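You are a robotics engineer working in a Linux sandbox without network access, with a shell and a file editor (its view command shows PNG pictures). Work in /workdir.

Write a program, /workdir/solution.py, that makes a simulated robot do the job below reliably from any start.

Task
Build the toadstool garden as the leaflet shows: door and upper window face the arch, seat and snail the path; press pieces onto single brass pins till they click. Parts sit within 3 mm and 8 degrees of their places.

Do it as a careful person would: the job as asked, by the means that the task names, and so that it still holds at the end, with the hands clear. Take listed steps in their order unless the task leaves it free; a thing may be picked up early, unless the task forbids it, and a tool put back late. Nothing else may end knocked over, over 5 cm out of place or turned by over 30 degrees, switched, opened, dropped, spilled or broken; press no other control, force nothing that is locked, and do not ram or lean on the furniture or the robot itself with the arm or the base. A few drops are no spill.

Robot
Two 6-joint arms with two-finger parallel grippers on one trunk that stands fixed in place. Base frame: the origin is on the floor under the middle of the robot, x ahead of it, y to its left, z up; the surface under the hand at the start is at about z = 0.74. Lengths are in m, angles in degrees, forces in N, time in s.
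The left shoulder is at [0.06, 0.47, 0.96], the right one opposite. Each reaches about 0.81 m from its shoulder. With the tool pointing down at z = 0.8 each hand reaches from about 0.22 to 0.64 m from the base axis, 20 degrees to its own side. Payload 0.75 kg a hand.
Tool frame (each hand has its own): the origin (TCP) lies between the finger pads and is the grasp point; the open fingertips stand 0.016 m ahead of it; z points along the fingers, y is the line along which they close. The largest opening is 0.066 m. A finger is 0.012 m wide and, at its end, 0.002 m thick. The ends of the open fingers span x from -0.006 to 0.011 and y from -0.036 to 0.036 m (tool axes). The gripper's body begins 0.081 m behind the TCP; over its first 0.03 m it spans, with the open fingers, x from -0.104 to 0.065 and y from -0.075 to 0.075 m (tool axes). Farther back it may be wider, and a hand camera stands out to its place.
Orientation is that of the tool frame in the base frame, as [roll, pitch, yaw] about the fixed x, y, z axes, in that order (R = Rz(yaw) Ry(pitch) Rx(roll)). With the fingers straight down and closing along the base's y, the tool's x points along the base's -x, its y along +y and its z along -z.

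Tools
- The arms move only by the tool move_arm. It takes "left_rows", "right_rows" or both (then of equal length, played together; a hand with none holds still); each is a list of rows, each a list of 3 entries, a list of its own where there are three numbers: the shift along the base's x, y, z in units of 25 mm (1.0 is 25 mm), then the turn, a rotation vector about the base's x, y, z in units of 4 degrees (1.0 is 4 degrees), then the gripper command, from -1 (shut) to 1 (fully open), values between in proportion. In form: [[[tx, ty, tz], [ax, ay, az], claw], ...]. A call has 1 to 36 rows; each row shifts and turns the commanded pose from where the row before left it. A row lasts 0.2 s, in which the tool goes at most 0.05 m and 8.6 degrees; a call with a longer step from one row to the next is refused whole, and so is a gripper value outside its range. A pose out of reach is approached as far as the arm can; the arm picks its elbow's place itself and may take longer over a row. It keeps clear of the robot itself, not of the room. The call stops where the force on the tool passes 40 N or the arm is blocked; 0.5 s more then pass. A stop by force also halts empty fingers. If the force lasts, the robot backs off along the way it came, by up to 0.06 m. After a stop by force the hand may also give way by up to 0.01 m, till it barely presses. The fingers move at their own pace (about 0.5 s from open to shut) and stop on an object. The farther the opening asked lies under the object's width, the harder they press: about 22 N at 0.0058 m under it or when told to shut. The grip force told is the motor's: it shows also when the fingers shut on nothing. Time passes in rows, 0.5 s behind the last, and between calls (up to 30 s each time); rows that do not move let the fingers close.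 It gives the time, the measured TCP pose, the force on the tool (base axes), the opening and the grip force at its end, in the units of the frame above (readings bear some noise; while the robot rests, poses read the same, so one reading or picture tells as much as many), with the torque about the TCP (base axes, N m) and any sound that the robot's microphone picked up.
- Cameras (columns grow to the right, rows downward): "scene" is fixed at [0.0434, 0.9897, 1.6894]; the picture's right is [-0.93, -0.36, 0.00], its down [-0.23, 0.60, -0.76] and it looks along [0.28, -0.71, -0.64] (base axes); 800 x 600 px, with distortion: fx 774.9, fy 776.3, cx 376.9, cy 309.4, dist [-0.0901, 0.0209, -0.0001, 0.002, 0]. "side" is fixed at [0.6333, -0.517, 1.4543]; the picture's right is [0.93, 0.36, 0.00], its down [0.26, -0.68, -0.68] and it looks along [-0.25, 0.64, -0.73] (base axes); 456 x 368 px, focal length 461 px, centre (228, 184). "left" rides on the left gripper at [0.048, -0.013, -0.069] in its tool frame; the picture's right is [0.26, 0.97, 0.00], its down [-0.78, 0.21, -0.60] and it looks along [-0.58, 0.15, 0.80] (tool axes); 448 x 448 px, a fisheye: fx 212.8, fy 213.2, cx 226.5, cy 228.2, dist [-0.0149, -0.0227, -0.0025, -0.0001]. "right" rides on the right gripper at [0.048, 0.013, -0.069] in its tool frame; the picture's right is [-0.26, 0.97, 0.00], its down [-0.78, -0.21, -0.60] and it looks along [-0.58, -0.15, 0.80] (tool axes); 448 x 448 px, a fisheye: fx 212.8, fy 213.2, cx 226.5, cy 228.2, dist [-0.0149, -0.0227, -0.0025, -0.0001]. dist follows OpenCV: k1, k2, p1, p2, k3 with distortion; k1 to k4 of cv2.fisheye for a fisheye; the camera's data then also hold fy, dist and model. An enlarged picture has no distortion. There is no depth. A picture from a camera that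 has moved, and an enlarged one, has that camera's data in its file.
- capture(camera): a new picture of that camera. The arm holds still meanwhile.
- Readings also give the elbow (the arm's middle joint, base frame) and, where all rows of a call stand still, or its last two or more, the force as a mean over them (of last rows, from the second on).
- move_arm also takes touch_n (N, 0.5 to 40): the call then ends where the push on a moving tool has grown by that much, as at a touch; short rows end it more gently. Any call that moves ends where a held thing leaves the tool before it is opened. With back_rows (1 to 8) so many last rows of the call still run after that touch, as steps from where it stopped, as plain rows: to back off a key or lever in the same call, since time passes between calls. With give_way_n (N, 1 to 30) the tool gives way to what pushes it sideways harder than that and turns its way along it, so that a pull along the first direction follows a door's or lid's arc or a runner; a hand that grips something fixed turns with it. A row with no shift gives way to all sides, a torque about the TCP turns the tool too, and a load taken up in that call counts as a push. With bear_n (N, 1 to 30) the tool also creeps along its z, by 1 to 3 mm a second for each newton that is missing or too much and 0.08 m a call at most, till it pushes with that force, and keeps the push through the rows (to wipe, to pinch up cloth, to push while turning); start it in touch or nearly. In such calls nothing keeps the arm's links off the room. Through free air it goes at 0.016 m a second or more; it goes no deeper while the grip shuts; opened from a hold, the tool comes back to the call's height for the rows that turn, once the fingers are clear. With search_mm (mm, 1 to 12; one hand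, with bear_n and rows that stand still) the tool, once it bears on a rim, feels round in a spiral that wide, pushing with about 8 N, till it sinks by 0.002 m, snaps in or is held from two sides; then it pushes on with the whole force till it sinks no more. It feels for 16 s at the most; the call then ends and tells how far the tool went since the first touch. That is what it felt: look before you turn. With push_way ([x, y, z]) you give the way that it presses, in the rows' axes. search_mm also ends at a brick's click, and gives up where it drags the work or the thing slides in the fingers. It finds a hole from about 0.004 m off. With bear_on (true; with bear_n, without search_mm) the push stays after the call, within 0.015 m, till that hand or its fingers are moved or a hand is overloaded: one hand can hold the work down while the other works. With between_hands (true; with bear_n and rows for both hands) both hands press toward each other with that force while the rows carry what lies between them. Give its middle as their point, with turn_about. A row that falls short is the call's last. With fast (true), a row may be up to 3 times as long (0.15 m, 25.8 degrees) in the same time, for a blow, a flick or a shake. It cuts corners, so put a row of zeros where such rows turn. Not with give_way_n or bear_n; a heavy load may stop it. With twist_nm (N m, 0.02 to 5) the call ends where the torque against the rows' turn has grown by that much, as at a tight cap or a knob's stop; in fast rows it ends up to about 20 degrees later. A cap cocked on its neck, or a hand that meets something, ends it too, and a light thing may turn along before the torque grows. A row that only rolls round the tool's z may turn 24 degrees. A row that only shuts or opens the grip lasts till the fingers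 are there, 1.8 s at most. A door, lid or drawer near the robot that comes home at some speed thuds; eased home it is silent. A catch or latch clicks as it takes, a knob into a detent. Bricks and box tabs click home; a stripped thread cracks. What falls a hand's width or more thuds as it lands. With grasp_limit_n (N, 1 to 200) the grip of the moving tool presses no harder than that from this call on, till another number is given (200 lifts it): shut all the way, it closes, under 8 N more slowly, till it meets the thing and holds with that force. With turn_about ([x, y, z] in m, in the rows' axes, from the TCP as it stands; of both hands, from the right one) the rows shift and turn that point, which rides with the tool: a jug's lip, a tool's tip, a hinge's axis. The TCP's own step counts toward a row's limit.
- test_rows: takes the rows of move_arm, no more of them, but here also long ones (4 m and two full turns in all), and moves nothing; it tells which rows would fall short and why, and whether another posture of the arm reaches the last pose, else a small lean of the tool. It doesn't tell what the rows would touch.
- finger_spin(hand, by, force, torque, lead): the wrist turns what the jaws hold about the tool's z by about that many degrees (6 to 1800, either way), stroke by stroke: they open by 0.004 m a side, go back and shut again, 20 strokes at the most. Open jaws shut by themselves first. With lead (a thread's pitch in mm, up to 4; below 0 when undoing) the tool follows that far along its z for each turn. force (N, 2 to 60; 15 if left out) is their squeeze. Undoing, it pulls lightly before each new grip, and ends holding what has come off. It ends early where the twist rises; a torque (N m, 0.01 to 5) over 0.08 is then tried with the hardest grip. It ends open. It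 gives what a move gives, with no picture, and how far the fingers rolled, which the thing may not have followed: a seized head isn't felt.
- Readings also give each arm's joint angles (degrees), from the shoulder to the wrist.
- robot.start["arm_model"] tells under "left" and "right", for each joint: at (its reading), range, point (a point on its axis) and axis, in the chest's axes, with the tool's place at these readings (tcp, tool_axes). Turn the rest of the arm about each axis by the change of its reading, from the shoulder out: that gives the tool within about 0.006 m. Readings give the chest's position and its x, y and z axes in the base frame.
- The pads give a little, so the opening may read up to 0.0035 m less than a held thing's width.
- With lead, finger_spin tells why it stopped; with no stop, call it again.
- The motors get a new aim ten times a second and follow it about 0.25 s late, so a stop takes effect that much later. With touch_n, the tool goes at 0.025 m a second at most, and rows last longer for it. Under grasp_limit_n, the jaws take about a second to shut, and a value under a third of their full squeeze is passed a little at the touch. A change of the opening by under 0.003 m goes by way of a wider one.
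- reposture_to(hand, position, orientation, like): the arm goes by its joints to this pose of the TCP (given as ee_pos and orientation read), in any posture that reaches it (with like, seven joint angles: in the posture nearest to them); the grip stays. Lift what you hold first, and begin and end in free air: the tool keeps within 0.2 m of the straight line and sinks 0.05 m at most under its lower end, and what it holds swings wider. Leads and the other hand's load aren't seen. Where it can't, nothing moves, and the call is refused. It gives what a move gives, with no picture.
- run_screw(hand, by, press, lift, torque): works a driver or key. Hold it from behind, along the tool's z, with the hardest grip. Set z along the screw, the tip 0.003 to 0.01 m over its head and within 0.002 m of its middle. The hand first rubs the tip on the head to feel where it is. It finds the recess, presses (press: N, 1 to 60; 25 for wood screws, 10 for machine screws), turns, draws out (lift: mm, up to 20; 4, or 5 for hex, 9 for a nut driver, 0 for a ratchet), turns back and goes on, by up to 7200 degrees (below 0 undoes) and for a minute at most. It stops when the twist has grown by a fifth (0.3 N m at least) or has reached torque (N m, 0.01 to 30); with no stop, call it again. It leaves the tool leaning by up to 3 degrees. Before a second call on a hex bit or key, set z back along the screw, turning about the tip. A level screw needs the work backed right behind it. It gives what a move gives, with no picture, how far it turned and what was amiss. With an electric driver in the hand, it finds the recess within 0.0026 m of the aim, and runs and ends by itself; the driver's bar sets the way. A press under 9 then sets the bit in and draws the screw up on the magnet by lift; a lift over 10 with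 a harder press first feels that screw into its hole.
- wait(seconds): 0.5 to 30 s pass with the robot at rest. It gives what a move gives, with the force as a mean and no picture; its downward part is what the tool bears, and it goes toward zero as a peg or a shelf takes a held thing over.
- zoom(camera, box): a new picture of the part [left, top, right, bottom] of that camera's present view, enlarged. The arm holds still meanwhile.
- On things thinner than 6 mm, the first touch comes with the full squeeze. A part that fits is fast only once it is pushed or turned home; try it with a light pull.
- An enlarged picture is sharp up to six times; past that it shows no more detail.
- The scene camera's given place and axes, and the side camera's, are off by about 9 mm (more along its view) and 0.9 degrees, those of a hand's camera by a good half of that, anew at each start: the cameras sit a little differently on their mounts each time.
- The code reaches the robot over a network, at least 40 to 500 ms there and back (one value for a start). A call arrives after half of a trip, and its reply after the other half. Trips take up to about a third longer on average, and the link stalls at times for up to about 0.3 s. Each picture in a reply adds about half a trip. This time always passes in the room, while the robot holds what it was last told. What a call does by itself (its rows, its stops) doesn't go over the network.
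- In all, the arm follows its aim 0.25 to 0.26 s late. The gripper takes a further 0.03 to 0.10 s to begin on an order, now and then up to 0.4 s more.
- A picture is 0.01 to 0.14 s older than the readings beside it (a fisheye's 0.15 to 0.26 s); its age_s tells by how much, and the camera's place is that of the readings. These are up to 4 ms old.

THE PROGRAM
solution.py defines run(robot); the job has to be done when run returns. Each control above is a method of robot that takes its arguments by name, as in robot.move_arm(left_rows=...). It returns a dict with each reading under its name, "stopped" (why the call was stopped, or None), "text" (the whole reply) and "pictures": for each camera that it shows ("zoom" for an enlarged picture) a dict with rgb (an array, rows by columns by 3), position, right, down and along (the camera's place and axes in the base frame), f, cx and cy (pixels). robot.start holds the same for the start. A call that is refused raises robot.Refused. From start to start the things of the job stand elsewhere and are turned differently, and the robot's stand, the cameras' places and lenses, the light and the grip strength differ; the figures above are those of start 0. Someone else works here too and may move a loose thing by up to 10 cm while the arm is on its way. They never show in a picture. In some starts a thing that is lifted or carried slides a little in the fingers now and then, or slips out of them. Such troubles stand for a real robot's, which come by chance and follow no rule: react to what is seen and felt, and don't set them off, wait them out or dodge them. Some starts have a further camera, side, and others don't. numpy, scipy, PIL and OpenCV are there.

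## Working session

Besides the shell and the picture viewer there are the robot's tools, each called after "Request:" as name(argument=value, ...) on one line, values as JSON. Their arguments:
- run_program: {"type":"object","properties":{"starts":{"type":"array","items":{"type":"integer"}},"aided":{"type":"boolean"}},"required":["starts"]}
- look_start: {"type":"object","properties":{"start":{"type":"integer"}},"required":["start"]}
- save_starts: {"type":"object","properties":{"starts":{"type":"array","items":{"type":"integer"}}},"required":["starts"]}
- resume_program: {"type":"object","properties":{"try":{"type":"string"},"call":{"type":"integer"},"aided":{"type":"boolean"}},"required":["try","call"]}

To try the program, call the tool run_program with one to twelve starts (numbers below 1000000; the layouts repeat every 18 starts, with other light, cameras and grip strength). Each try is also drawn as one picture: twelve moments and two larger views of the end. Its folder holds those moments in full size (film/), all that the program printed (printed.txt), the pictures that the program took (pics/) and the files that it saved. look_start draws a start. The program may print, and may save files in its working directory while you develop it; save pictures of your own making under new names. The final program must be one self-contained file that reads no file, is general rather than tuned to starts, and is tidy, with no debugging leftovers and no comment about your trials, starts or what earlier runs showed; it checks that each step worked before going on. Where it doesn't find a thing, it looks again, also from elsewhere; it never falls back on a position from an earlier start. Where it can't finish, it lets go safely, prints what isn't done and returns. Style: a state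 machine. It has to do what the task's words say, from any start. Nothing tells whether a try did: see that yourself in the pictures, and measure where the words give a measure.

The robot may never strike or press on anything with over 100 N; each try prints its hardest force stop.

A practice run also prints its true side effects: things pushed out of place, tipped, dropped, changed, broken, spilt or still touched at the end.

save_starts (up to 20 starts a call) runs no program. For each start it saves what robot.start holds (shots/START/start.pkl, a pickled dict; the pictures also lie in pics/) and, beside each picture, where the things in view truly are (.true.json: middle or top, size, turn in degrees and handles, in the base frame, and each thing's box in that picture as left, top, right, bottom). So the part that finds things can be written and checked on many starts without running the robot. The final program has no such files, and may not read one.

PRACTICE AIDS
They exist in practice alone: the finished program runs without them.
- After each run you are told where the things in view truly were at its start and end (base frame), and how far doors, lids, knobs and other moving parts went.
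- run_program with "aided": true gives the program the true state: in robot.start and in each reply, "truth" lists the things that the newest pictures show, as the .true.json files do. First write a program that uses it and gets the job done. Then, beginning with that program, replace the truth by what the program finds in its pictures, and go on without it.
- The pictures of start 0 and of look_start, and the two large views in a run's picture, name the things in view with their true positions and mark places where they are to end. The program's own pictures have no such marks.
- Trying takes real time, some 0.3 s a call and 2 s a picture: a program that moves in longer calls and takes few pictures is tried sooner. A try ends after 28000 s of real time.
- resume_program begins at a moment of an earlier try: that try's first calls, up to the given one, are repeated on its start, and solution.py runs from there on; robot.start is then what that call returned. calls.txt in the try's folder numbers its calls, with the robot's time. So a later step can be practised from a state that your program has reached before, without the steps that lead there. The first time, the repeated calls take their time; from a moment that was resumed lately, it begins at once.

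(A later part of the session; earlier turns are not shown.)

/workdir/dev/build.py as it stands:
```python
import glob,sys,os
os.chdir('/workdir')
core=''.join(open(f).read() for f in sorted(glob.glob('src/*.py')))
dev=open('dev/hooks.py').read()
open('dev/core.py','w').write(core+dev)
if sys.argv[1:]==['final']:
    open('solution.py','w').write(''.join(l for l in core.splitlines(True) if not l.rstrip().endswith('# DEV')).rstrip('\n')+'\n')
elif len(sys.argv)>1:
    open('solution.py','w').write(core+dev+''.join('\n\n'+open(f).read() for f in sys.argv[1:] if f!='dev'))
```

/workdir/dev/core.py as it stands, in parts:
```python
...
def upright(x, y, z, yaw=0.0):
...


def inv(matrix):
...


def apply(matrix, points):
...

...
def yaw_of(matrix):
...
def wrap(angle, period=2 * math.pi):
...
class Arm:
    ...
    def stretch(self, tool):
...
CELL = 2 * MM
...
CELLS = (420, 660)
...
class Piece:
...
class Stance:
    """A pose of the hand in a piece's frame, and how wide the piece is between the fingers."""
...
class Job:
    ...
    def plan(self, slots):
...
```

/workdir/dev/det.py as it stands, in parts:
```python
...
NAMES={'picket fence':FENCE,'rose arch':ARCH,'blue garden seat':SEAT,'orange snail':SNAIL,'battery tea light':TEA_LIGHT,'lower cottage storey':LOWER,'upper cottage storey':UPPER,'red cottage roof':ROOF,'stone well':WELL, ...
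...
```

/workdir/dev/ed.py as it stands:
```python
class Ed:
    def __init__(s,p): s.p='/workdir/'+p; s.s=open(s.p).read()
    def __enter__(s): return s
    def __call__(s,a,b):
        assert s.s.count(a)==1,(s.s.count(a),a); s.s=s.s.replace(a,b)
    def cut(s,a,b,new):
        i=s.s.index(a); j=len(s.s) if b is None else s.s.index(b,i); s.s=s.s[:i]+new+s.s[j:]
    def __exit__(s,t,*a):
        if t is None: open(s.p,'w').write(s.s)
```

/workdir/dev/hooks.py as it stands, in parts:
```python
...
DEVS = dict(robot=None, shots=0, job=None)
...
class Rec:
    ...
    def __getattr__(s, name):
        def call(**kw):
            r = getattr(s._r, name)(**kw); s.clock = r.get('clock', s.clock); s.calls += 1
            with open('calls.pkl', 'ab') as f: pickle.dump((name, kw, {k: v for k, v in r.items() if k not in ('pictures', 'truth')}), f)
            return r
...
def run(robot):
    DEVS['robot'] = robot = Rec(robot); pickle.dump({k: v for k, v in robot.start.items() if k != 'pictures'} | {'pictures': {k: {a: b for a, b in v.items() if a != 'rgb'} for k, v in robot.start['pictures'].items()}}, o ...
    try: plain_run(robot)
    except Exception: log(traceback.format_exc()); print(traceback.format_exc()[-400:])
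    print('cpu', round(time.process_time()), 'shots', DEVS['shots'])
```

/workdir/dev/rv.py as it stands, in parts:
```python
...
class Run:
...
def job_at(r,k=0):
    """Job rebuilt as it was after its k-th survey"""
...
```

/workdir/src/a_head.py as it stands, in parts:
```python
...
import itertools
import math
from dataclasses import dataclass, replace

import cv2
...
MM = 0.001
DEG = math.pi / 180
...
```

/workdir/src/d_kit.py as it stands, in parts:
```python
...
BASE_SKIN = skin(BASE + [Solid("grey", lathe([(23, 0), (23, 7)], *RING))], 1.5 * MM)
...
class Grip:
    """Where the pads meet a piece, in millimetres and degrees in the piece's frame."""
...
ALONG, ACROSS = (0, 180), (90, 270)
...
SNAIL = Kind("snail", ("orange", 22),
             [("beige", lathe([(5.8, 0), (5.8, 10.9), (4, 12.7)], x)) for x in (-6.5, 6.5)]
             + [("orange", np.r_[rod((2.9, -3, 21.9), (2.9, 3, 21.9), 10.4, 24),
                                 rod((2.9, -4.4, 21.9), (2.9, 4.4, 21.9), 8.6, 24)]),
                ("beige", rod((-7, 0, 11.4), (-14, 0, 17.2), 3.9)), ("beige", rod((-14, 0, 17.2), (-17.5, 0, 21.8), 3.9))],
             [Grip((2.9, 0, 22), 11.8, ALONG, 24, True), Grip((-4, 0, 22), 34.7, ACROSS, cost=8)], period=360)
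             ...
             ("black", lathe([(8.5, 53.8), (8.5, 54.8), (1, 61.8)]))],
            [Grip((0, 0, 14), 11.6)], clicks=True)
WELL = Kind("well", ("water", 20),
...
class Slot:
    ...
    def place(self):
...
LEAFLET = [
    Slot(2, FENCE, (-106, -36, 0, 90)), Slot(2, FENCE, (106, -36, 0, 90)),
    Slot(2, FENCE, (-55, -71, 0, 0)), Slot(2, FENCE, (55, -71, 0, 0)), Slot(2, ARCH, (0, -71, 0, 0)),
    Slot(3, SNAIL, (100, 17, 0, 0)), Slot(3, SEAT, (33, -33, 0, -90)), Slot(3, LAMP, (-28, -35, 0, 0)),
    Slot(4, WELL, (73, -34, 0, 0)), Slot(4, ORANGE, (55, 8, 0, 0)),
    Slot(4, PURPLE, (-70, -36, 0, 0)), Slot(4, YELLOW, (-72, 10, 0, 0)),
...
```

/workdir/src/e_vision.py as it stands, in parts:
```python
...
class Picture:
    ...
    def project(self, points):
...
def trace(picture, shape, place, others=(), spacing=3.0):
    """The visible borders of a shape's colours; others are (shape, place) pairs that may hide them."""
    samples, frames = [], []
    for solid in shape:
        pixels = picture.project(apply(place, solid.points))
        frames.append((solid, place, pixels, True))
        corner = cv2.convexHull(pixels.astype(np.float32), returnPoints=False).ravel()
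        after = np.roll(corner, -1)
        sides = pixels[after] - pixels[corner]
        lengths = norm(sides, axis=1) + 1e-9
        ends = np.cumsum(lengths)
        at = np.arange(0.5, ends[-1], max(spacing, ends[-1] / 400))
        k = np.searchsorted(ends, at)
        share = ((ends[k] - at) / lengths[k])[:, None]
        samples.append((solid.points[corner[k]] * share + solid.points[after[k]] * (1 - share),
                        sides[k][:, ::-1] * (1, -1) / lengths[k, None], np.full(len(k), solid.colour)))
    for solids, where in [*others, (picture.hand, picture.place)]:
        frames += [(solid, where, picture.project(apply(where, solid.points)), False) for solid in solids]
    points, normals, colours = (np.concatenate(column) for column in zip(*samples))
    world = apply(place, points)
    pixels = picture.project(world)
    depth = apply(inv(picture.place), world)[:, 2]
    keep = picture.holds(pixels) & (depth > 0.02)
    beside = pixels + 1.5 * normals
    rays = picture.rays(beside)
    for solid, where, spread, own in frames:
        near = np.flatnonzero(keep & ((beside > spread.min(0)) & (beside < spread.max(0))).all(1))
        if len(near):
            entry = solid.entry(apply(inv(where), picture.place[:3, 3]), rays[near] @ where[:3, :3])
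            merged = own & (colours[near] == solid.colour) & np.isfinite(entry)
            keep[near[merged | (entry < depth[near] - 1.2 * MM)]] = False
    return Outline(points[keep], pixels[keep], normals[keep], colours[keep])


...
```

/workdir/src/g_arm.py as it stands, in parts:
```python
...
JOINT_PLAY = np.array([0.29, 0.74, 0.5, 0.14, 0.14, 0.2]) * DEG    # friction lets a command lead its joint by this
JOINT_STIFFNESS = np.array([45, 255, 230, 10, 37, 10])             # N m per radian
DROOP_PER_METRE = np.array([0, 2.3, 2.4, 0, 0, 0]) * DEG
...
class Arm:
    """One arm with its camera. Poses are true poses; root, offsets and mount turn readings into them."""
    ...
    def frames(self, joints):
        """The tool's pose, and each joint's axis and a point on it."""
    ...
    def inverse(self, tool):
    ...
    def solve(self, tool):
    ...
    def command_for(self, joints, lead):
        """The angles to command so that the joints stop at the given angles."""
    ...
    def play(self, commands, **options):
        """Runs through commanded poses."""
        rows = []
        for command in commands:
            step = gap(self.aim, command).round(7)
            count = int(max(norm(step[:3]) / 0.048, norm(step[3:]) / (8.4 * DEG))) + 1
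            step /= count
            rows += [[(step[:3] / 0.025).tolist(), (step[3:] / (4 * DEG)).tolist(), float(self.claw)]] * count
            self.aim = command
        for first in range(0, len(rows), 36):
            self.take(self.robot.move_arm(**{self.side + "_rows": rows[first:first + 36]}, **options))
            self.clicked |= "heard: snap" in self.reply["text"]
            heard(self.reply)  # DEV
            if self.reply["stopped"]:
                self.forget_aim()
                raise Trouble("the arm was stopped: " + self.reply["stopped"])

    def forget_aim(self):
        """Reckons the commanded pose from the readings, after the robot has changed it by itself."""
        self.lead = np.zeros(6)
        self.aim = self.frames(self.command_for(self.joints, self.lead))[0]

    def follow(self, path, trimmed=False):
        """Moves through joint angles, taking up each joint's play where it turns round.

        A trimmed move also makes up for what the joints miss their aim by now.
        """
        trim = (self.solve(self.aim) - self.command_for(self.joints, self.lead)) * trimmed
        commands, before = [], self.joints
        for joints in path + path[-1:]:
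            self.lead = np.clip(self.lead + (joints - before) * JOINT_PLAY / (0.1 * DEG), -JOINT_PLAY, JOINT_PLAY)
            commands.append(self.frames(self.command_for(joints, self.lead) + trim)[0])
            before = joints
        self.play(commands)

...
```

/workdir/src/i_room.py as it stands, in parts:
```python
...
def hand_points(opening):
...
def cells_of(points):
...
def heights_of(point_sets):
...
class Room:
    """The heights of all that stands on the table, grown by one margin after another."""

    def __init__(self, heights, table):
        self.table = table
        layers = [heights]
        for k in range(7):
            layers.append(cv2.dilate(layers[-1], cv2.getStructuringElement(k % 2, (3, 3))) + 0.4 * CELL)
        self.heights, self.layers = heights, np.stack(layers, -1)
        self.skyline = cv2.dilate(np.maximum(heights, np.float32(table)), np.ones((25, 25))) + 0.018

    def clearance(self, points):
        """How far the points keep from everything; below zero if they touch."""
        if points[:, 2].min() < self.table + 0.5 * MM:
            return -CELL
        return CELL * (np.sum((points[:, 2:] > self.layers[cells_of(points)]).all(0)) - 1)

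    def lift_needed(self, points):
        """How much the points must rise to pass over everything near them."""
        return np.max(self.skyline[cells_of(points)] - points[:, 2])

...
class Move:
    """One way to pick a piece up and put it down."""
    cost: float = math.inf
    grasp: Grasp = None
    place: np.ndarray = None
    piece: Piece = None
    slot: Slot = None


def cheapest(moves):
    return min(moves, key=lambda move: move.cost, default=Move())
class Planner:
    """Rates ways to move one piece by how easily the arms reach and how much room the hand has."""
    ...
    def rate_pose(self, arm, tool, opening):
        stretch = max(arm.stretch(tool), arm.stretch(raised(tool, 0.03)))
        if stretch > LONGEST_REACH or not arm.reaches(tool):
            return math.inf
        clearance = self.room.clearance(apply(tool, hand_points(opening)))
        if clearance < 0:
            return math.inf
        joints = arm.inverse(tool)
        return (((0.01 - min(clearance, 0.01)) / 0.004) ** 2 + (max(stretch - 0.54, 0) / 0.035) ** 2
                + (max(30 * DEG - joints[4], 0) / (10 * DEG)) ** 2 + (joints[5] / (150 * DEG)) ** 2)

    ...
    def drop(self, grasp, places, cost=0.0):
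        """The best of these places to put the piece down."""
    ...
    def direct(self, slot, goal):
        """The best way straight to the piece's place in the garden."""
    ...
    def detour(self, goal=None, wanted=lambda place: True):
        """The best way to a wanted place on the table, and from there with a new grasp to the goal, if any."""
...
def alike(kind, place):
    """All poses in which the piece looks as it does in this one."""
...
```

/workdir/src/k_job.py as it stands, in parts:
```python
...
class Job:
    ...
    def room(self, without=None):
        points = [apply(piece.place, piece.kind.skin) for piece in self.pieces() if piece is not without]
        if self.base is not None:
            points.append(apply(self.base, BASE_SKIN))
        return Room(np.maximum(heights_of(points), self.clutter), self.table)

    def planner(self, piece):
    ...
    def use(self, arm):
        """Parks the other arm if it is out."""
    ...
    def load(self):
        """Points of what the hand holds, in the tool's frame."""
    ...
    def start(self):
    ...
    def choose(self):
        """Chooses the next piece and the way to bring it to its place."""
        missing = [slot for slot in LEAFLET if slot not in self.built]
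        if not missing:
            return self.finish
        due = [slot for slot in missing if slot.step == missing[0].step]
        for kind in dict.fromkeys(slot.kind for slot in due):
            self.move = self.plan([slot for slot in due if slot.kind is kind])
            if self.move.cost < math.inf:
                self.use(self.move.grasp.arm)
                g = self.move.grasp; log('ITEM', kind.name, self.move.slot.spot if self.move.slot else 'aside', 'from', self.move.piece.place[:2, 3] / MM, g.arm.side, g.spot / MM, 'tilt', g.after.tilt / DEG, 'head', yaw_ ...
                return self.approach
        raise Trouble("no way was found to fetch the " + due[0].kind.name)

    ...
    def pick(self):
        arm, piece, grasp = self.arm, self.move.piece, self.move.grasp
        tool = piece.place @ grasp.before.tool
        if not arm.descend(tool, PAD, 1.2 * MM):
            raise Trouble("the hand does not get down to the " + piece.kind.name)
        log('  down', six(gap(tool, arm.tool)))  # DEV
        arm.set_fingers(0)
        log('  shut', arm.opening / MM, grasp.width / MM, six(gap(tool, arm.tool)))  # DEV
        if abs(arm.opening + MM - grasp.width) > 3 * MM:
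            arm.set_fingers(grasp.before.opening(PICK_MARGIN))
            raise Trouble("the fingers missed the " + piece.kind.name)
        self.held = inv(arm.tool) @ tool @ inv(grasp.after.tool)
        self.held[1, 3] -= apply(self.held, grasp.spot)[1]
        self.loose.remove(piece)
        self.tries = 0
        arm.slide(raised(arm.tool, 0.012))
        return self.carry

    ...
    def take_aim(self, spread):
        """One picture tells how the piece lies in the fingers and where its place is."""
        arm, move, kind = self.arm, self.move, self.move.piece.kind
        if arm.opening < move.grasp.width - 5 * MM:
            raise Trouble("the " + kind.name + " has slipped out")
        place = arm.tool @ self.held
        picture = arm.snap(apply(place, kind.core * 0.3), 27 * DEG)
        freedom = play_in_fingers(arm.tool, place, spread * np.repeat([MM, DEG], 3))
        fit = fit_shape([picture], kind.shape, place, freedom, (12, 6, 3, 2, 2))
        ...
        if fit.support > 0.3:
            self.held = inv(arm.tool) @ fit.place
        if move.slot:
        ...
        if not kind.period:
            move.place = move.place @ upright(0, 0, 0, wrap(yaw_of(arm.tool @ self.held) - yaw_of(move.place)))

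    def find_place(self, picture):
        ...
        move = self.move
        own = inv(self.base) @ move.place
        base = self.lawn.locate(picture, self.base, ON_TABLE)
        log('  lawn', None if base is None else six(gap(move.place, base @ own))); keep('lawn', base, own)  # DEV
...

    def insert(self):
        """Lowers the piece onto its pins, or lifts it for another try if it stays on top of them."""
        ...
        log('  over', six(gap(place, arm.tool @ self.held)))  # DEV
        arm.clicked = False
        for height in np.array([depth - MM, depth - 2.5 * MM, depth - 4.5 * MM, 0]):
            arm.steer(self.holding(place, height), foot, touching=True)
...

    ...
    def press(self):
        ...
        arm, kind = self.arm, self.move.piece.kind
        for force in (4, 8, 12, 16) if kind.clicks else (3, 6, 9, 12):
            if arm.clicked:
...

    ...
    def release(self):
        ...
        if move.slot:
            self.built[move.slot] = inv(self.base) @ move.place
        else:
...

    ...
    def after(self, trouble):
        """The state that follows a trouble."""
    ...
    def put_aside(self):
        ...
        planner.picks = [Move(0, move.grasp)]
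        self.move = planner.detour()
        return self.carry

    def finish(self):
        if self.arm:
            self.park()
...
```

```bash
cd /workdir && python - <<'EOF'
import sys; sys.path.insert(0,'dev')
from ed import Ed
with Ed('src/e_vision.py') as e:
    e("""        frames.append((solid, place, pixels, True))""","""        frames.append((solid, place, pixels, True))""")
    e("""    for solids, where in [*others, (picture.hand, picture.place)]:
        frames += [(solid, where, picture.project(apply(where, solid.points)), False) for solid in solids]
""","""    for solids, where in [*others, (picture.hand, picture.place)]:
        frames += [(solid, where, picture.project(apply(where, solid.points))) for solid in solids]
""")
    e("frames.append((solid, place, pixels, True))","frames.append((solid, place, pixels))")
    e("for solid, where, spread, own in frames:","for solid, where, spread in frames:")
    e("merged = own & (colours","merged = (colours")
with Ed('src/d_kit.py') as e:
    e("[Grip((0, 0, 14), 11.6)], clicks=True)","[Grip((0, 0, 12), 11.6)], clicks=True)")
with Ed('src/g_arm.py') as e:
    e("np.array([45, 255, 230, 10, 37, 10]) ","np.array([60, 255, 230, 40, 40, 10]) ")
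    e("""            self.clicked |= "heard: snap" in self.reply["text"]
""","""            for sound in re.findall(r"heard:.*", self.reply["text"]):
                self.clicked = "pop" not in sound and ("snap" in sound or self.clicked)
""")
    e.cut("    def forget_aim(self):","    def follow(",'''    def forget_aim(self):
        """After a stop, the robot takes the measured pose for the commanded one."""
        self.aim = self.read_pose
        self.lead = np.clip(self.solve(self.aim) - self.command_for(self.joints, 0), -JOINT_PLAY, JOINT_PLAY)

''')
with Ed('src/a_head.py') as e:
    e("import math\n","import math\nimport re\n")
with Ed('src/i_room.py') as e:
    e('''    """The heights of all that stands on the table, grown by one margin after another."""

    def __init__(self, heights, table):
        self.table = table
        layers = [heights]
''','''    """The heights of all that stands on the table, grown by one margin after another.

    Of the clutter only an upper bound is known, so the hand may brush that bound if there is no other way.
    """

    def __init__(self, known, clutter, table):
        self.table = table
        heights = np.maximum(known, clutter)
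        self.certain = np.maximum(known, cv2.erode(clutter, np.ones((25, 25))))
        layers = [heights]
''')
    e.cut("    def clearance(self, points):","    def lift_needed(",'''    def crowding(self, points):
        """A cost that grows as the points come near anything; infinite if they would hit it."""
        cells, levels = cells_of(points), points[:, 2]
        if levels.min() < self.table + 0.5 * MM or (levels <= self.certain[cells]).any():
            return math.inf
        within = levels[:, None] <= self.layers[cells]
        clearance = CELL * (np.sum(~within.any(0)) - 1)
        return (max(0.01 - clearance, 0) / 0.004) ** 2 + 5 * within[:, 0].sum()

''')
    e.cut("        clearance = self.room.clearance(apply(tool, hand","                + (max(30","""        joints = arm.inverse(tool)
        return (self.room.crowding(apply(tool, hand_points(opening))) + (max(stretch - 0.54, 0) / 0.035) ** 2
""")
    e("""    slot: Slot = None

""","""    slot: Slot = None
    own: np.ndarray = None      # the place on the base, if the move ends there

""")
with Ed('src/k_job.py') as e:
    e("Room(np.maximum(heights_of(points), self.clutter), self.table)","Room(heights_of(points), self.clutter, self.table)")
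    e("""                self.use(self.move.grasp.arm)
""","""                self.move.own = inv(self.base) @ self.move.place
                self.use(self.move.grasp.arm)
""")
    e("""            move.place = move.place @ upright(0, 0, 0, wrap(yaw_of(arm.tool @ self.held) - yaw_of(move.place)))
""","""            turn = upright(0, 0, 0, yaw_of(arm.tool @ self.held) - yaw_of(move.place))
            move.place, move.own = move.place @ turn, move.own @ turn
""")
    e("        own = inv(self.base) @ move.place\n        base =","        own = move.own\n        base =")
    e("self.built[move.slot] = inv(self.base) @ move.place","self.built[move.slot] = move.own")
    e("        self.move = planner.detour()\n","        self.move = planner.detour()\n        if self.move.cost == math.inf:\n            return self.report\n        self.move.own = inv(self.base) @ self.move.place\n")
    e("        arm.clicked = False\n","")
    e("        self.tries = 0\n        arm.slide","        self.tries, arm.clicked = 0, False\n        arm.slide")
    e("(4, 8, 12, 16) if kind","(4, 7, 10, 14) if kind")
with Ed('dev/hooks.py') as e:
    e("if k not in ('pictures', 'truth')}","if k != 'pictures'}")
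EOF
python dev/build.py dev && cat > dev/plan.py <<'EOF'
from det import *
import json
Z=np.zeros(CELLS[::-1],np.float32)
for s in map(int,sys.argv[1:]):
    st=pickle.load(open(f'/workdir/shots/{s}/start.pkl','rb')); arms=tuple(Arm(types.SimpleNamespace(start=st),k) for k in('left','right'))
    T={}
    for f in glob.glob(f'/workdir/shots/{s}/**/*.true.json',recursive=True):
        t=json.load(open(f)); t=t['things'] if isinstance(t,dict) else t
        for x in t: T[tuple(x['centre'])]=x
    b=[x for x in T.values() if x['name']=='garden base'][0]; base=upright(*b['centre'][:2],0.758,b['yaw']*DEG)
    loose=[Piece(NAMES[x['name']],upright(*x['centre'][:2],0.74,x['yaw']*DEG)) for x in T.values() if x['name'] in NAMES]; built=[]; out=[]; t0=time.time()
    for sl in LEAFLET:
        k=sl.kind; goal=base@sl.place
        Ps=[Planner(Room(heights_of([apply(base,BASE_SKIN)]+[apply(q.place,q.kind.skin) for q in loose+built if q is not p]),Z,0.74),arms,p) for p in loose if p.kind is k]
        if Ps:
            m=cheapest(P.direct(sl,goal) for P in Ps); f=lambda c:'--' if c==math.inf else f'{c:.0f}'; o=k.name[:2]+f(m.cost)
            if m.cost>10:
                d=cheapest(P.detour(goal) for P in Ps); o+='/'+f(d.cost)+('L' if d.place is not None and d.place[2,3]>0.75 else ''); m=cheapest([m,d])
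                if m.cost==math.inf:
                    P=Ps[0]; G=P.grasps; pl=P.piece.place
                    o+=f' [{(pl[:2,3]/MM).round()} {yaw_of(pl)/DEG:.0f} goal {(goal[:2,3]/MM).round()} picks {set((m.grasp.arm.side[0],round(m.grasp.after.tilt/DEG)) for m in P.picks)} drops {set((g.arm.side[0],round(g.after.tilt/DEG)) for g in G if P.drop(g,alike(k,goal)).cost<1e9)} ]'
                if m.cost>18: out.append(o)
            loose.remove(m.piece or Ps[0].piece)
        built.append(Piece(k,goal))
    print(s,f'{time.time()-t0:.0f}s',' '.join(out))
EOF
cd dev && python plan.py 0 1 2 3 4 5 6 7 8 9 10 11 12 13 14 15 16 17 2>&1 | cut -c1-300
```

```text
0 2s 
1 2s sn--/-- [[626.  -6.] 87 goal [499. -38.] picks set() drops {('r', 40), ('r', 46), ('r', 30), ('r', 52), ('l', 40), ('r', 20), ('l', 46), ('l', 52)} ]
2 3s 
3 1s 
4 5s 
5 2s 
6 3s 
7 2s 
8 1s 
9 2s 
10 2s 
11 2s 
12 2s 
13 2s 
14 2s 
15 2s 
16 2s 
17 1s 
```

```bash
cd /workdir/dev && python - <<'EOF'
from det import *
import json
s=1
st=pickle.load(open(f'/workdir/shots/{s}/start.pkl','rb')); arms=tuple(Arm(types.SimpleNamespace(start=st),k) for k in('left','right'))
T={}
for f in glob.glob(f'/workdir/shots/{s}/**/*.true.json',recursive=True):
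    t=json.load(open(f)); t=t['things'] if isinstance(t,dict) else t
    for x in t: T[tuple(x['centre'])]=x
print([(x['name'][-6:],int(x['centre'][0]*1000),int(x['centre'][1]*1000)) for x in T.values() if abs(x['centre'][0]-.626)<.15 and abs(x['centre'][1])<.2])
pl=upright(.626,-.006,.74,87*DEG)
for a in arms:
  for tilt in (46,52,58):
    print(a.side,tilt,[(h,round(a.stretch(pl@Stance(SNAIL,np.array([2.9,0,22])*MM,h*DEG,tilt*DEG).tool)*1000)) for h in ((-12,-24,-36,-48,-90) if a.side=='right' else (-90,-132,-144,-156,-168))], round(apply(pl@Stance(SNAIL,np.array([2.9,0,22])*MM,0,tilt*DEG).tool,hand_points(.02))[:,2].min()-.74,3))
print(arms[0].upper+arms[0].fore)
EOF
```

```text
[('n base', 482, 62), (' fence', 612, -186), (' fence', 491, -184), ('e arch', 522, -113), ('n seat', 636, -59), (' snail', 626, -6)]
left 46 [(-90, 628), (-132, 592), (-144, 600), (-156, 615), (-168, 636)] 0.014
left 52 [(-90, 619), (-132, 580), (-144, 588), (-156, 604), (-168, 628)] 0.014
left 58 [(-90, 612), (-132, 569), (-144, 578), (-156, 596), (-168, 622)] 0.012
right 46 [(-12, 621), (-24, 603), (-36, 591), (-48, 588), (-90, 635)] 0.014
right 52 [(-12, 612), (-24, 592), (-36, 579), (-48, 575), (-90, 627)] 0.014
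right 58 [(-12, 605), (-24, 583), (-36, 569), (-48, 564), (-90, 621)] 0.012
0.6057881944381324
```

```bash
cd /workdir && python - <<'EOF'
import sys; sys.path.insert(0,'dev')
from ed import Ed
with Ed('src/i_room.py') as e: e("TILTS = (0, 10, 20, 30, 40, 46, 52)","TILTS = (0, 10, 20, 30, 40, 46, 52, 58)")
with Ed('src/d_kit.py') as e: e("11.8, ALONG, 24, True","11.8, ALONG, 36, True")
with Ed('dev/hooks.py') as e:
    e("import pickle, time, traceback","import pickle, time, traceback, resource")
    e("'shots', DEVS['shots'])\n","'shots', DEVS['shots'], 'MB', resource.getrusage(0).ru_maxrss // 1000)\n")
EOF
python dev/build.py dev; cd dev; python plan.py 1; /usr/bin/time -v python -c "
from rv import *
r=Run(17,26); j=job_at(r,1); m=j.plan([s for s in LEAFLET if s not in j.built and s.step==2]); print(m.cost,m.slot and m.slot.spot,m.grasp.after.tilt/DEG)" 2>&1 | grep -i "maximum res\|^[0-9]"; free -m
```

```text
1 2s sn--/-- [[626.  -6.] 87 goal [499. -38.] picks set() drops {('l', 46), ('l', 52), ('l', 58), ('r', 40), ('r', 30), ('r', 46), ('r', 52), ('r', 20), ('r', 58), ('l', 40)} ]
               total        used        free      shared  buff/cache   available
Mem:            3984         366        3456          13         387        3618
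Swap:              0           0           0
```

Request:
run_program(starts=[36,37,38,39,40,41,42,43], aided=true)

```text
start 36: the program ran to its end; ended at 993 s after 582 calls; force stops 0; side effects: none; picture: runs/018_start36/film.png
truly, at the start (base frame, m): garden base middle [0.483, 0.11, 0.753], turned -89.0 degrees; picket fence middle [0.615, 0.215, 0.755], turned -56.0 degrees; picket fence middle [0.584, -0.132, 0.755], turned 158.0 degrees; picket fence middle [0.453, -0.077, 0.755], turned 178.0 degrees; picket fence middle [0.448, -0.121, 0.755], turned -8.0 degrees; rose arch middle [0.514, -0.063, 0.768], turned -60.0 degrees; blue garden seat middle [0.572, -0.052, 0.755], turned 84.0 degrees; orange snail middle [0.338, 0.153, 0.756], turned 91.0 degrees; battery tea light middle [0.309, 0.095, 0.757], turned -41.0 degrees; lower cottage storey middle [0.397, 0.291, 0.763], turned 96.0 degrees; upper cottage storey middle [0.486, 0.342, 0.767], turned -116.0 degrees; red cottage roof middle [0.608, 0.333, 0.771], turned 93.0 degrees; stone well middle [0.646, -0.138, 0.75], turned -21.0 degrees; tiny yellow toadstool middle [0.359, 0.001, 0.758], turned -83.0 degrees; tiny purple toadstool middle [0.3, -0.093, 0.758], turned -153.0 degrees; tiny orange toadstool middle [0.309, 0.033, 0.758], turned 163.0 degrees
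truly, at the end (base frame, m): garden base middle [0.483, 0.11, 0.753], turned -89.0 degrees; picket fence middle [0.412, 0.165, 0.773], turned -89.0 degrees; picket fence middle [0.447, 0.216, 0.773], turned 180.0 degrees; picket fence middle [0.448, 0.004, 0.773], turned -179.0 degrees; picket fence middle [0.413, 0.055, 0.773], turned 91.0 degrees; rose arch middle [0.413, 0.11, 0.786], turned -88.0 degrees; blue garden seat middle [0.451, 0.077, 0.773], turned 179.0 degrees; orange snail middle [0.501, 0.014, 0.774], turned -90.0 degrees; battery tea light middle [0.309, 0.095, 0.757], turned -41.0 degrees; lower cottage storey middle [0.397, 0.291, 0.763], turned 96.0 degrees; upper cottage storey middle [0.486, 0.342, 0.767], turned -116.0 degrees; red cottage roof middle [0.608, 0.333, 0.771], turned 93.0 degrees; stone well middle [0.646, -0.138, 0.75], turned -21.0 degrees; tiny yellow toadstool middle [0.359, 0.001, 0.758], turned -83.0 degrees; tiny purple toadstool middle [0.3, -0.093, 0.758], turned -153.0 degrees; tiny orange toadstool middle [0.309, 0.033, 0.758], turned 163.0 degrees
trouble: no way was found to fetch the lamp
trouble: no way was found to fetch the lamp
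trouble: no way was found to fetch the lamp
trouble: no way was found to fetch the lamp
trouble: no way was found to fetch the lamp
trouble: no way was found to fetch the lamp
trouble: no way was found to fetch the lamp
not in place: lamp, well, orange toadstool, purple toadstool, yellow toadstool, tea light, tree, tree, lower storey, upper storey, roof, small cap
cpu 52 shots 187 MB 351

start 37: the program ran to its end; ended at 1663 s after 1430 calls; force stops 0; side effects: none; picture: runs/018_start37/film.png
truly, at the start (base frame, m): garden base middle [0.482, 0.062, 0.753], turned -90.0 degrees; picket fence middle [0.612, -0.186, 0.755], turned 32.0 degrees; picket fence middle [0.368, -0.159, 0.755], turned 65.0 degrees; picket fence middle [0.321, 0.099, 0.755], turned 147.0 degrees; picket fence middle [0.491, -0.184, 0.755], turned -113.0 degrees; rose arch middle [0.522, -0.112, 0.768], turned -78.0 degrees; blue garden seat middle [0.636, -0.058, 0.755], turned 136.0 degrees; orange snail middle [0.626, -0.006, 0.756], turned 87.0 degrees; battery tea light middle [0.282, 0.33, 0.757], turned 86.0 degrees; lower cottage storey middle [0.351, 0.264, 0.763], turned 9.0 degrees; upper cottage storey middle [0.468, 0.259, 0.767], turned -89.0 degrees; red cottage roof middle [0.595, 0.271, 0.771], turned -101.0 degrees; stone well middle [0.294, -0.187, 0.75], turned 145.0 degrees; tiny yellow toadstool middle [0.423, -0.139, 0.758], turned -74.0 degrees; tiny purple toadstool middle [0.337, -0.013, 0.758], turned 152.0 degrees; tiny orange toadstool middle [0.36, -0.084, 0.758], turned -124.0 degrees
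truly, at the end (base frame, m): garden base middle [0.465, 0.068, 0.753], turned -86.0 degrees; picket fence middle [0.391, 0.117, 0.773], turned 94.0 degrees; picket fence middle [0.399, 0.007, 0.773], turned 94.0 degrees; picket fence middle [0.422, 0.171, 0.773], turned -176.0 degrees; picket fence middle [0.438, -0.041, 0.773], turned -176.0 degrees; rose arch middle [0.395, 0.062, 0.786], turned -86.0 degrees; blue garden seat middle [0.435, 0.032, 0.773], turned -176.0 degrees; orange snail middle [0.49, -0.027, 0.774], turned -86.0 degrees; battery tea light middle [0.498, 0.07, 0.775], turned -12.0 degrees; lower cottage storey middle [0.496, 0.071, 0.781], turned -88.0 degrees; upper cottage storey middle [0.496, 0.071, 0.824], turned -88.0 degrees; red cottage roof middle [0.496, 0.071, 0.872], turned -124.0 degrees; stone well middle [0.437, -0.008, 0.768], turned 65.0 degrees; tiny yellow toadstool middle [0.47, 0.14, 0.776], turned -144.0 degrees; tiny purple toadstool middle [0.424, 0.135, 0.776], turned 114.0 degrees; tiny orange toadstool middle [0.477, 0.013, 0.776], turned -103.0 degrees
trouble: the seat does not go into its place
trouble: the seat does not go into its place
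trouble: the tree does not go into its place
the garden is built
cpu 58 shots 191 MB 354

start 38: the program ran to its end; ended at 772 s after 462 calls; force stops 0; side effects: none; picture: runs/018_start38/film.png
truly, at the start (base frame, m): garden base middle [0.487, 0.069, 0.753], turned -87.0 degrees; picket fence middle [0.611, -0.115, 0.755], turned 32.0 degrees; picket fence middle [0.692, -0.188, 0.755], turned -119.0 degrees; picket fence middle [0.418, -0.118, 0.755], turned 102.0 degrees; picket fence middle [0.509, -0.144, 0.755], turned 151.0 degrees; rose arch middle [0.62, -0.005, 0.768], turned -72.0 degrees; blue garden seat middle [0.602, -0.176, 0.755], turned -98.0 degrees; orange snail middle [0.27, 0.028, 0.756], turned -107.0 degrees; battery tea light middle [0.321, -0.079, 0.757], turned 168.0 degrees; lower cottage storey middle [0.404, 0.257, 0.763], turned -78.0 degrees; upper cottage storey middle [0.485, 0.292, 0.767], turned -110.0 degrees; red cottage roof middle [0.582, 0.262, 0.771], turned -90.0 degrees; stone well middle [0.429, -0.211, 0.75], turned -57.0 degrees; tiny yellow toadstool middle [0.344, 0.134, 0.758], turned 47.0 degrees; tiny purple toadstool middle [0.494, -0.196, 0.758], turned -137.0 degrees; tiny orange toadstool middle [0.347, -0.005, 0.758], turned 41.0 degrees
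truly, at the end (base frame, m): garden base middle [0.487, 0.069, 0.753], turned -87.0 degrees; picket fence middle [0.413, 0.121, 0.773], turned 93.0 degrees; picket fence middle [0.692, -0.188, 0.755], turned -119.0 degrees; picket fence middle [0.418, 0.011, 0.773], turned 93.0 degrees; picket fence middle [0.455, -0.039, 0.773], turned -178.0 degrees; rose arch middle [0.415, 0.065, 0.786], turned -88.0 degrees; blue garden seat middle [0.602, -0.176, 0.755], turned -98.0 degrees; orange snail middle [0.27, 0.028, 0.756], turned -107.0 degrees; battery tea light middle [0.321, -0.079, 0.757], turned 168.0 degrees; lower cottage storey middle [0.404, 0.257, 0.763], turned -78.0 degrees; upper cottage storey middle [0.485, 0.292, 0.767], turned -110.0 degrees; red cottage roof middle [0.582, 0.262, 0.771], turned -90.0 degrees; stone well middle [0.429, -0.211, 0.75], turned -57.0 degrees; tiny yellow toadstool middle [0.344, 0.134, 0.758], turned 47.0 degrees; tiny purple toadstool middle [0.494, -0.196, 0.758], turned -137.0 degrees; tiny orange toadstool middle [0.347, -0.005, 0.758], turned 41.0 degrees
trouble: no way was found to fetch the fence
trouble: no way was found to fetch the fence
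trouble: no way was found to fetch the fence
trouble: no way was found to fetch the fence
trouble: no way was found to fetch the fence
trouble: no way was found to fetch the fence
trouble: no way was found to fetch the fence
not in place: fence, snail, seat, lamp, well, orange toadstool, purple toadstool, yellow toadstool, tea light, tree, tree, lower storey, upper storey, roof, small cap
cpu 50 shots 170 MB 351

start 39: the program ran to its end; ended at 1385 s after 1343 calls; force stops 0; side effects: none; picture: runs/018_start39/film.png
truly, at the start (base frame, m): garden base middle [0.458, 0.012, 0.753], turned -86.0 degrees; picket fence middle [0.587, -0.269, 0.755], turned 100.0 degrees; picket fence middle [0.602, 0.121, 0.755], turned 141.0 degrees; picket fence middle [0.313, -0.248, 0.755], turned -156.0 degrees; picket fence middle [0.318, -0.087, 0.755], turned -3.0 degrees; rose arch middle [0.601, -0.041, 0.768], turned -72.0 degrees; blue garden seat middle [0.331, -0.145, 0.755], turned 89.0 degrees; orange snail middle [0.629, -0.127, 0.756], turned -64.0 degrees; battery tea light middle [0.326, 0.19, 0.757], turned -97.0 degrees; lower cottage storey middle [0.402, 0.21, 0.763], turned -63.0 degrees; upper cottage storey middle [0.487, 0.228, 0.767], turned -114.0 degrees; red cottage roof middle [0.593, 0.248, 0.771], turned -87.0 degrees; stone well middle [0.624, -0.188, 0.75], turned -104.0 degrees; tiny yellow toadstool middle [0.388, -0.204, 0.758], turned 133.0 degrees; tiny purple toadstool middle [0.315, -0.199, 0.758], turned 122.0 degrees; tiny orange toadstool middle [0.458, -0.198, 0.758], turned -121.0 degrees
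truly, at the end (base frame, m): garden base middle [0.454, 0.008, 0.753], turned -87.0 degrees; picket fence middle [0.424, -0.099, 0.773], turned -177.0 degrees; picket fence middle [0.381, 0.06, 0.773], turned 93.0 degrees; picket fence middle [0.413, 0.113, 0.773], turned -177.0 degrees; picket fence middle [0.386, -0.05, 0.773], turned -87.0 degrees; rose arch middle [0.383, 0.004, 0.786], turned -87.0 degrees; blue garden seat middle [0.423, -0.027, 0.773], turned -177.0 degrees; orange snail middle [0.477, -0.087, 0.774], turned -87.0 degrees; battery tea light middle [0.486, 0.01, 0.775], turned 21.0 degrees; lower cottage storey middle [0.487, 0.009, 0.781], turned -86.0 degrees; upper cottage storey middle [0.487, 0.009, 0.824], turned -89.0 degrees; red cottage roof middle [0.486, 0.009, 0.872], turned -130.0 degrees; stone well middle [0.424, -0.066, 0.768], turned -31.0 degrees; tiny yellow toadstool middle [0.46, 0.081, 0.776], turned -136.0 degrees; tiny purple toadstool middle [0.415, 0.076, 0.776], turned 86.0 degrees; tiny orange toadstool middle [0.465, -0.046, 0.776], turned -54.0 degrees
trouble: the seat does not go into its place
trouble: the seat does not go into its place
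trouble: the seat does not go into its place
the garden is built
cpu 59 shots 190 MB 354

start 40: the program ran to its end; ended at 1093 s after 885 calls; force stops 0; side effects: none; picture: runs/018_start40/film.png
truly, at the start (base frame, m): garden base middle [0.476, 0.07, 0.753], turned 89.0 degrees; picket fence middle [0.632, -0.169, 0.755], turned 120.0 degrees; picket fence middle [0.547, -0.189, 0.755], turned -136.0 degrees; picket fence middle [0.631, 0.144, 0.755], turned 12.0 degrees; picket fence middle [0.371, -0.105, 0.755], turned -93.0 degrees; rose arch middle [0.503, -0.121, 0.768], turned -113.0 degrees; blue garden seat middle [0.405, -0.182, 0.755], turned 36.0 degrees; orange snail middle [0.657, -0.077, 0.756], turned 75.0 degrees; battery tea light middle [0.272, 0.097, 0.757], turned -102.0 degrees; lower cottage storey middle [0.406, 0.245, 0.763], turned -80.0 degrees; upper cottage storey middle [0.498, 0.301, 0.767], turned -131.0 degrees; red cottage roof middle [0.618, 0.28, 0.771], turned -73.0 degrees; stone well middle [0.434, -0.133, 0.75], turned -102.0 degrees; tiny yellow toadstool middle [0.352, 0.058, 0.758], turned -104.0 degrees; tiny purple toadstool middle [0.297, -0.146, 0.758], turned -131.0 degrees; tiny orange toadstool middle [0.3, 0.191, 0.758], turned -56.0 degrees
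truly, at the end (base frame, m): garden base middle [0.474, 0.071, 0.753], turned 90.0 degrees; picket fence middle [0.51, 0.177, 0.773], turned 179.0 degrees; picket fence middle [0.545, 0.015, 0.773], turned -89.0 degrees; picket fence middle [0.545, 0.126, 0.773], turned -90.0 degrees; picket fence middle [0.51, -0.036, 0.773], turned 179.0 degrees; rose arch middle [0.545, 0.071, 0.786], turned -91.0 degrees; blue garden seat middle [0.508, 0.104, 0.773], turned -1.0 degrees; orange snail middle [0.458, 0.167, 0.774], turned 90.0 degrees; battery tea light middle [0.442, 0.071, 0.775], turned 50.0 degrees; lower cottage storey middle [0.443, 0.07, 0.781], turned 90.0 degrees; upper cottage storey middle [0.443, 0.07, 0.824], turned 89.0 degrees; red cottage roof middle [0.443, 0.07, 0.872], turned -103.0 degrees; stone well middle [0.509, 0.144, 0.768], turned -92.0 degrees; tiny yellow toadstool middle [0.464, -0.001, 0.776], turned -121.0 degrees; tiny purple toadstool middle [0.51, 0.001, 0.776], turned 139.0 degrees; tiny orange toadstool middle [0.466, 0.126, 0.776], turned 17.0 degrees
the garden is built
cpu 53 shots 147 MB 351

start 41: the program ran to its end; ended at 1153 s after 721 calls; force stops 0; side effects: none; picture: runs/018_start41/film.png
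truly, at the start (base frame, m): garden base middle [0.487, -0.077, 0.753], turned -178.0 degrees; picket fence middle [0.709, -0.314, 0.755], turned -129.0 degrees; picket fence middle [0.656, -0.23, 0.755], turned 94.0 degrees; picket fence middle [0.426, -0.268, 0.755], turned 76.0 degrees; picket fence middle [0.479, -0.242, 0.755], turned -115.0 degrees; rose arch middle [0.597, -0.28, 0.768], turned -84.0 degrees; blue garden seat middle [0.49, -0.341, 0.755], turned -51.0 degrees; orange snail middle [0.574, -0.217, 0.756], turned -92.0 degrees; battery tea light middle [0.318, 0.142, 0.757], turned -91.0 degrees; lower cottage storey middle [0.394, 0.066, 0.763], turned -76.0 degrees; upper cottage storey middle [0.425, 0.158, 0.767], turned -101.0 degrees; red cottage roof middle [0.618, 0.077, 0.771], turned -92.0 degrees; stone well middle [0.283, -0.262, 0.75], turned -46.0 degrees; tiny yellow toadstool middle [0.288, -0.315, 0.758], turned 20.0 degrees; tiny purple toadstool middle [0.337, -0.356, 0.758], turned -176.0 degrees; tiny orange toadstool middle [0.575, -0.337, 0.758], turned 130.0 degrees
truly, at the end (base frame, m): garden base middle [0.486, -0.078, 0.753], turned -178.0 degrees; picket fence middle [0.538, -0.005, 0.773], turned -178.0 degrees; picket fence middle [0.591, -0.038, 0.773], turned 92.0 degrees; picket fence middle [0.429, -0.008, 0.773], turned -178.0 degrees; picket fence middle [0.379, -0.045, 0.773], turned -88.0 degrees; rose arch middle [0.484, -0.007, 0.786], turned -180.0 degrees; blue garden seat middle [0.452, -0.046, 0.773], turned 93.0 degrees; orange snail middle [0.391, -0.098, 0.774], turned -177.0 degrees; battery tea light middle [0.487, -0.109, 0.775], turned -88.0 degrees; lower cottage storey middle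 [0.488, -0.109, 0.781], turned -178.0 degrees; upper cottage storey middle [0.487, -0.109, 0.824], turned -175.0 degrees; red cottage roof middle [0.488, -0.109, 0.872], turned -91.0 degrees; stone well middle [0.412, -0.046, 0.768], turned -109.0 degrees; tiny yellow toadstool middle [0.559, -0.085, 0.776], turned 119.0 degrees; tiny purple toadstool middle [0.555, -0.039, 0.776], turned -111.0 degrees; tiny orange toadstool middle [0.432, -0.088, 0.776], turned -119.0 degrees
the garden is built
cpu 49 shots 139 MB 355

start 42: the program ran to its end; ended at 1729 s after 1412 calls; force stops 0; side effects: none; picture: runs/018_start42/film.png
truly, at the start (base frame, m): garden base middle [0.482, 0.062, 0.753], turned -90.0 degrees; picket fence middle [0.336, -0.148, 0.755], turned -14.0 degrees; picket fence middle [0.403, -0.161, 0.755], turned 48.0 degrees; picket fence middle [0.64, 0.05, 0.755], turned -79.0 degrees; picket fence middle [0.355, 0.013, 0.755], turned 127.0 degrees; rose arch middle [0.487, -0.122, 0.768], turned -84.0 degrees; blue garden seat middle [0.498, -0.191, 0.755], turned 101.0 degrees; orange snail middle [0.366, 0.075, 0.756], turned -85.0 degrees; battery tea light middle [0.416, 0.321, 0.757], turned -167.0 degrees; lower cottage storey middle [0.383, 0.245, 0.763], turned -58.0 degrees; upper cottage storey middle [0.512, 0.319, 0.767], turned -101.0 degrees; red cottage roof middle [0.621, 0.26, 0.771], turned -177.0 degrees; stone well middle [0.372, -0.097, 0.75], turned -59.0 degrees; tiny yellow toadstool middle [0.611, -0.158, 0.758], turned 107.0 degrees; tiny purple toadstool middle [0.661, -0.195, 0.758], turned -87.0 degrees; tiny orange toadstool middle [0.64, -0.044, 0.758], turned -56.0 degrees
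truly, at the end (base frame, m): garden base middle [0.462, 0.073, 0.753], turned -97.0 degrees; picket fence middle [0.399, 0.136, 0.773], turned -97.0 degrees; picket fence middle [0.414, -0.028, 0.773], turned -7.0 degrees; picket fence middle [0.44, 0.183, 0.773], turned -7.0 degrees; picket fence middle [0.385, 0.027, 0.773], turned 83.0 degrees; rose arch middle [0.392, 0.081, 0.786], turned -97.0 degrees; blue garden seat middle [0.425, 0.045, 0.773], turned 172.0 degrees; orange snail middle [0.467, -0.025, 0.774], turned -97.0 degrees; battery tea light middle [0.494, 0.069, 0.775], turned 80.0 degrees; lower cottage storey middle [0.493, 0.07, 0.781], turned -97.0 degrees; upper cottage storey middle [0.494, 0.07, 0.824], turned -100.0 degrees; red cottage roof middle [0.493, 0.07, 0.872], turned 160.0 degrees; stone well middle [0.419, 0.005, 0.768], turned 8.0 degrees; tiny yellow toadstool middle [0.481, 0.143, 0.776], turned -120.0 degrees; tiny purple toadstool middle [0.435, 0.147, 0.776], turned -38.0 degrees; tiny orange toadstool middle [0.463, 0.018, 0.776], turned 1.0 degrees
trouble: the seat does not go into its place
trouble: the seat does not go into its place
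trouble: the seat does not go into its place
trouble: the yellow toadstool is not where it was
the garden is built
cpu 63 shots 204 MB 353

start 43: the program ran to its end; ended at 934 s after 785 calls; force stops 0; side effects: none; picture: runs/018_start43/film.png
truly, at the start (base frame, m): garden base middle [0.482, 0.012, 0.753], turned -90.0 degrees; picket fence middle [0.605, -0.178, 0.755], turned -84.0 degrees; picket fence middle [0.467, -0.247, 0.755], turned 20.0 degrees; picket fence middle [0.605, -0.087, 0.755], turned 75.0 degrees; picket fence middle [0.306, -0.216, 0.755], turned 129.0 degrees; rose arch middle [0.53, -0.147, 0.768], turned -81.0 degrees; blue garden seat middle [0.549, -0.281, 0.755], turned -93.0 degrees; orange snail middle [0.426, -0.14, 0.756], turned -137.0 degrees; battery tea light middle [0.49, 0.208, 0.757], turned 59.0 degrees; lower cottage storey middle [0.344, 0.015, 0.763], turned 16.0 degrees; upper cottage storey middle [0.365, 0.211, 0.767], turned 139.0 degrees; red cottage roof middle [0.603, 0.258, 0.771], turned 4.0 degrees; stone well middle [0.391, -0.205, 0.75], turned -54.0 degrees; tiny yellow toadstool middle [0.344, -0.08, 0.758], turned -179.0 degrees; tiny purple toadstool middle [0.544, -0.223, 0.758], turned -116.0 degrees; tiny orange toadstool middle [0.607, 0.025, 0.758], turned 13.0 degrees
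truly, at the end (base frame, m): garden base middle [0.481, 0.012, 0.753], turned -90.0 degrees; picket fence middle [0.444, 0.117, 0.773], turned -180.0 degrees; picket fence middle [0.445, -0.094, 0.773], turned 0.0 degrees; picket fence middle [0.41, 0.067, 0.773], turned 89.0 degrees; picket fence middle [0.41, -0.043, 0.773], turned 90.0 degrees; rose arch middle [0.41, 0.011, 0.786], turned -90.0 degrees; blue garden seat middle [0.448, -0.021, 0.773], turned -179.0 degrees; orange snail middle [0.499, -0.084, 0.774], turned -89.0 degrees; battery tea light middle [0.514, 0.012, 0.775], turned 72.0 degrees; lower cottage storey middle [0.512, 0.012, 0.781], turned -91.0 degrees; upper cottage storey middle [0.512, 0.011, 0.824], turned -93.0 degrees; red cottage roof middle [0.512, 0.011, 0.872], turned 2.0 degrees; stone well middle [0.447, -0.061, 0.768], turned 7.0 degrees; tiny yellow toadstool middle [0.49, 0.084, 0.776], turned -153.0 degrees; tiny purple toadstool middle [0.444, 0.082, 0.776], turned -6.0 degrees; tiny orange toadstool middle [0.489, -0.043, 0.776], turned -7.0 degrees
the garden is built
cpu 50 shots 143 MB 360
```

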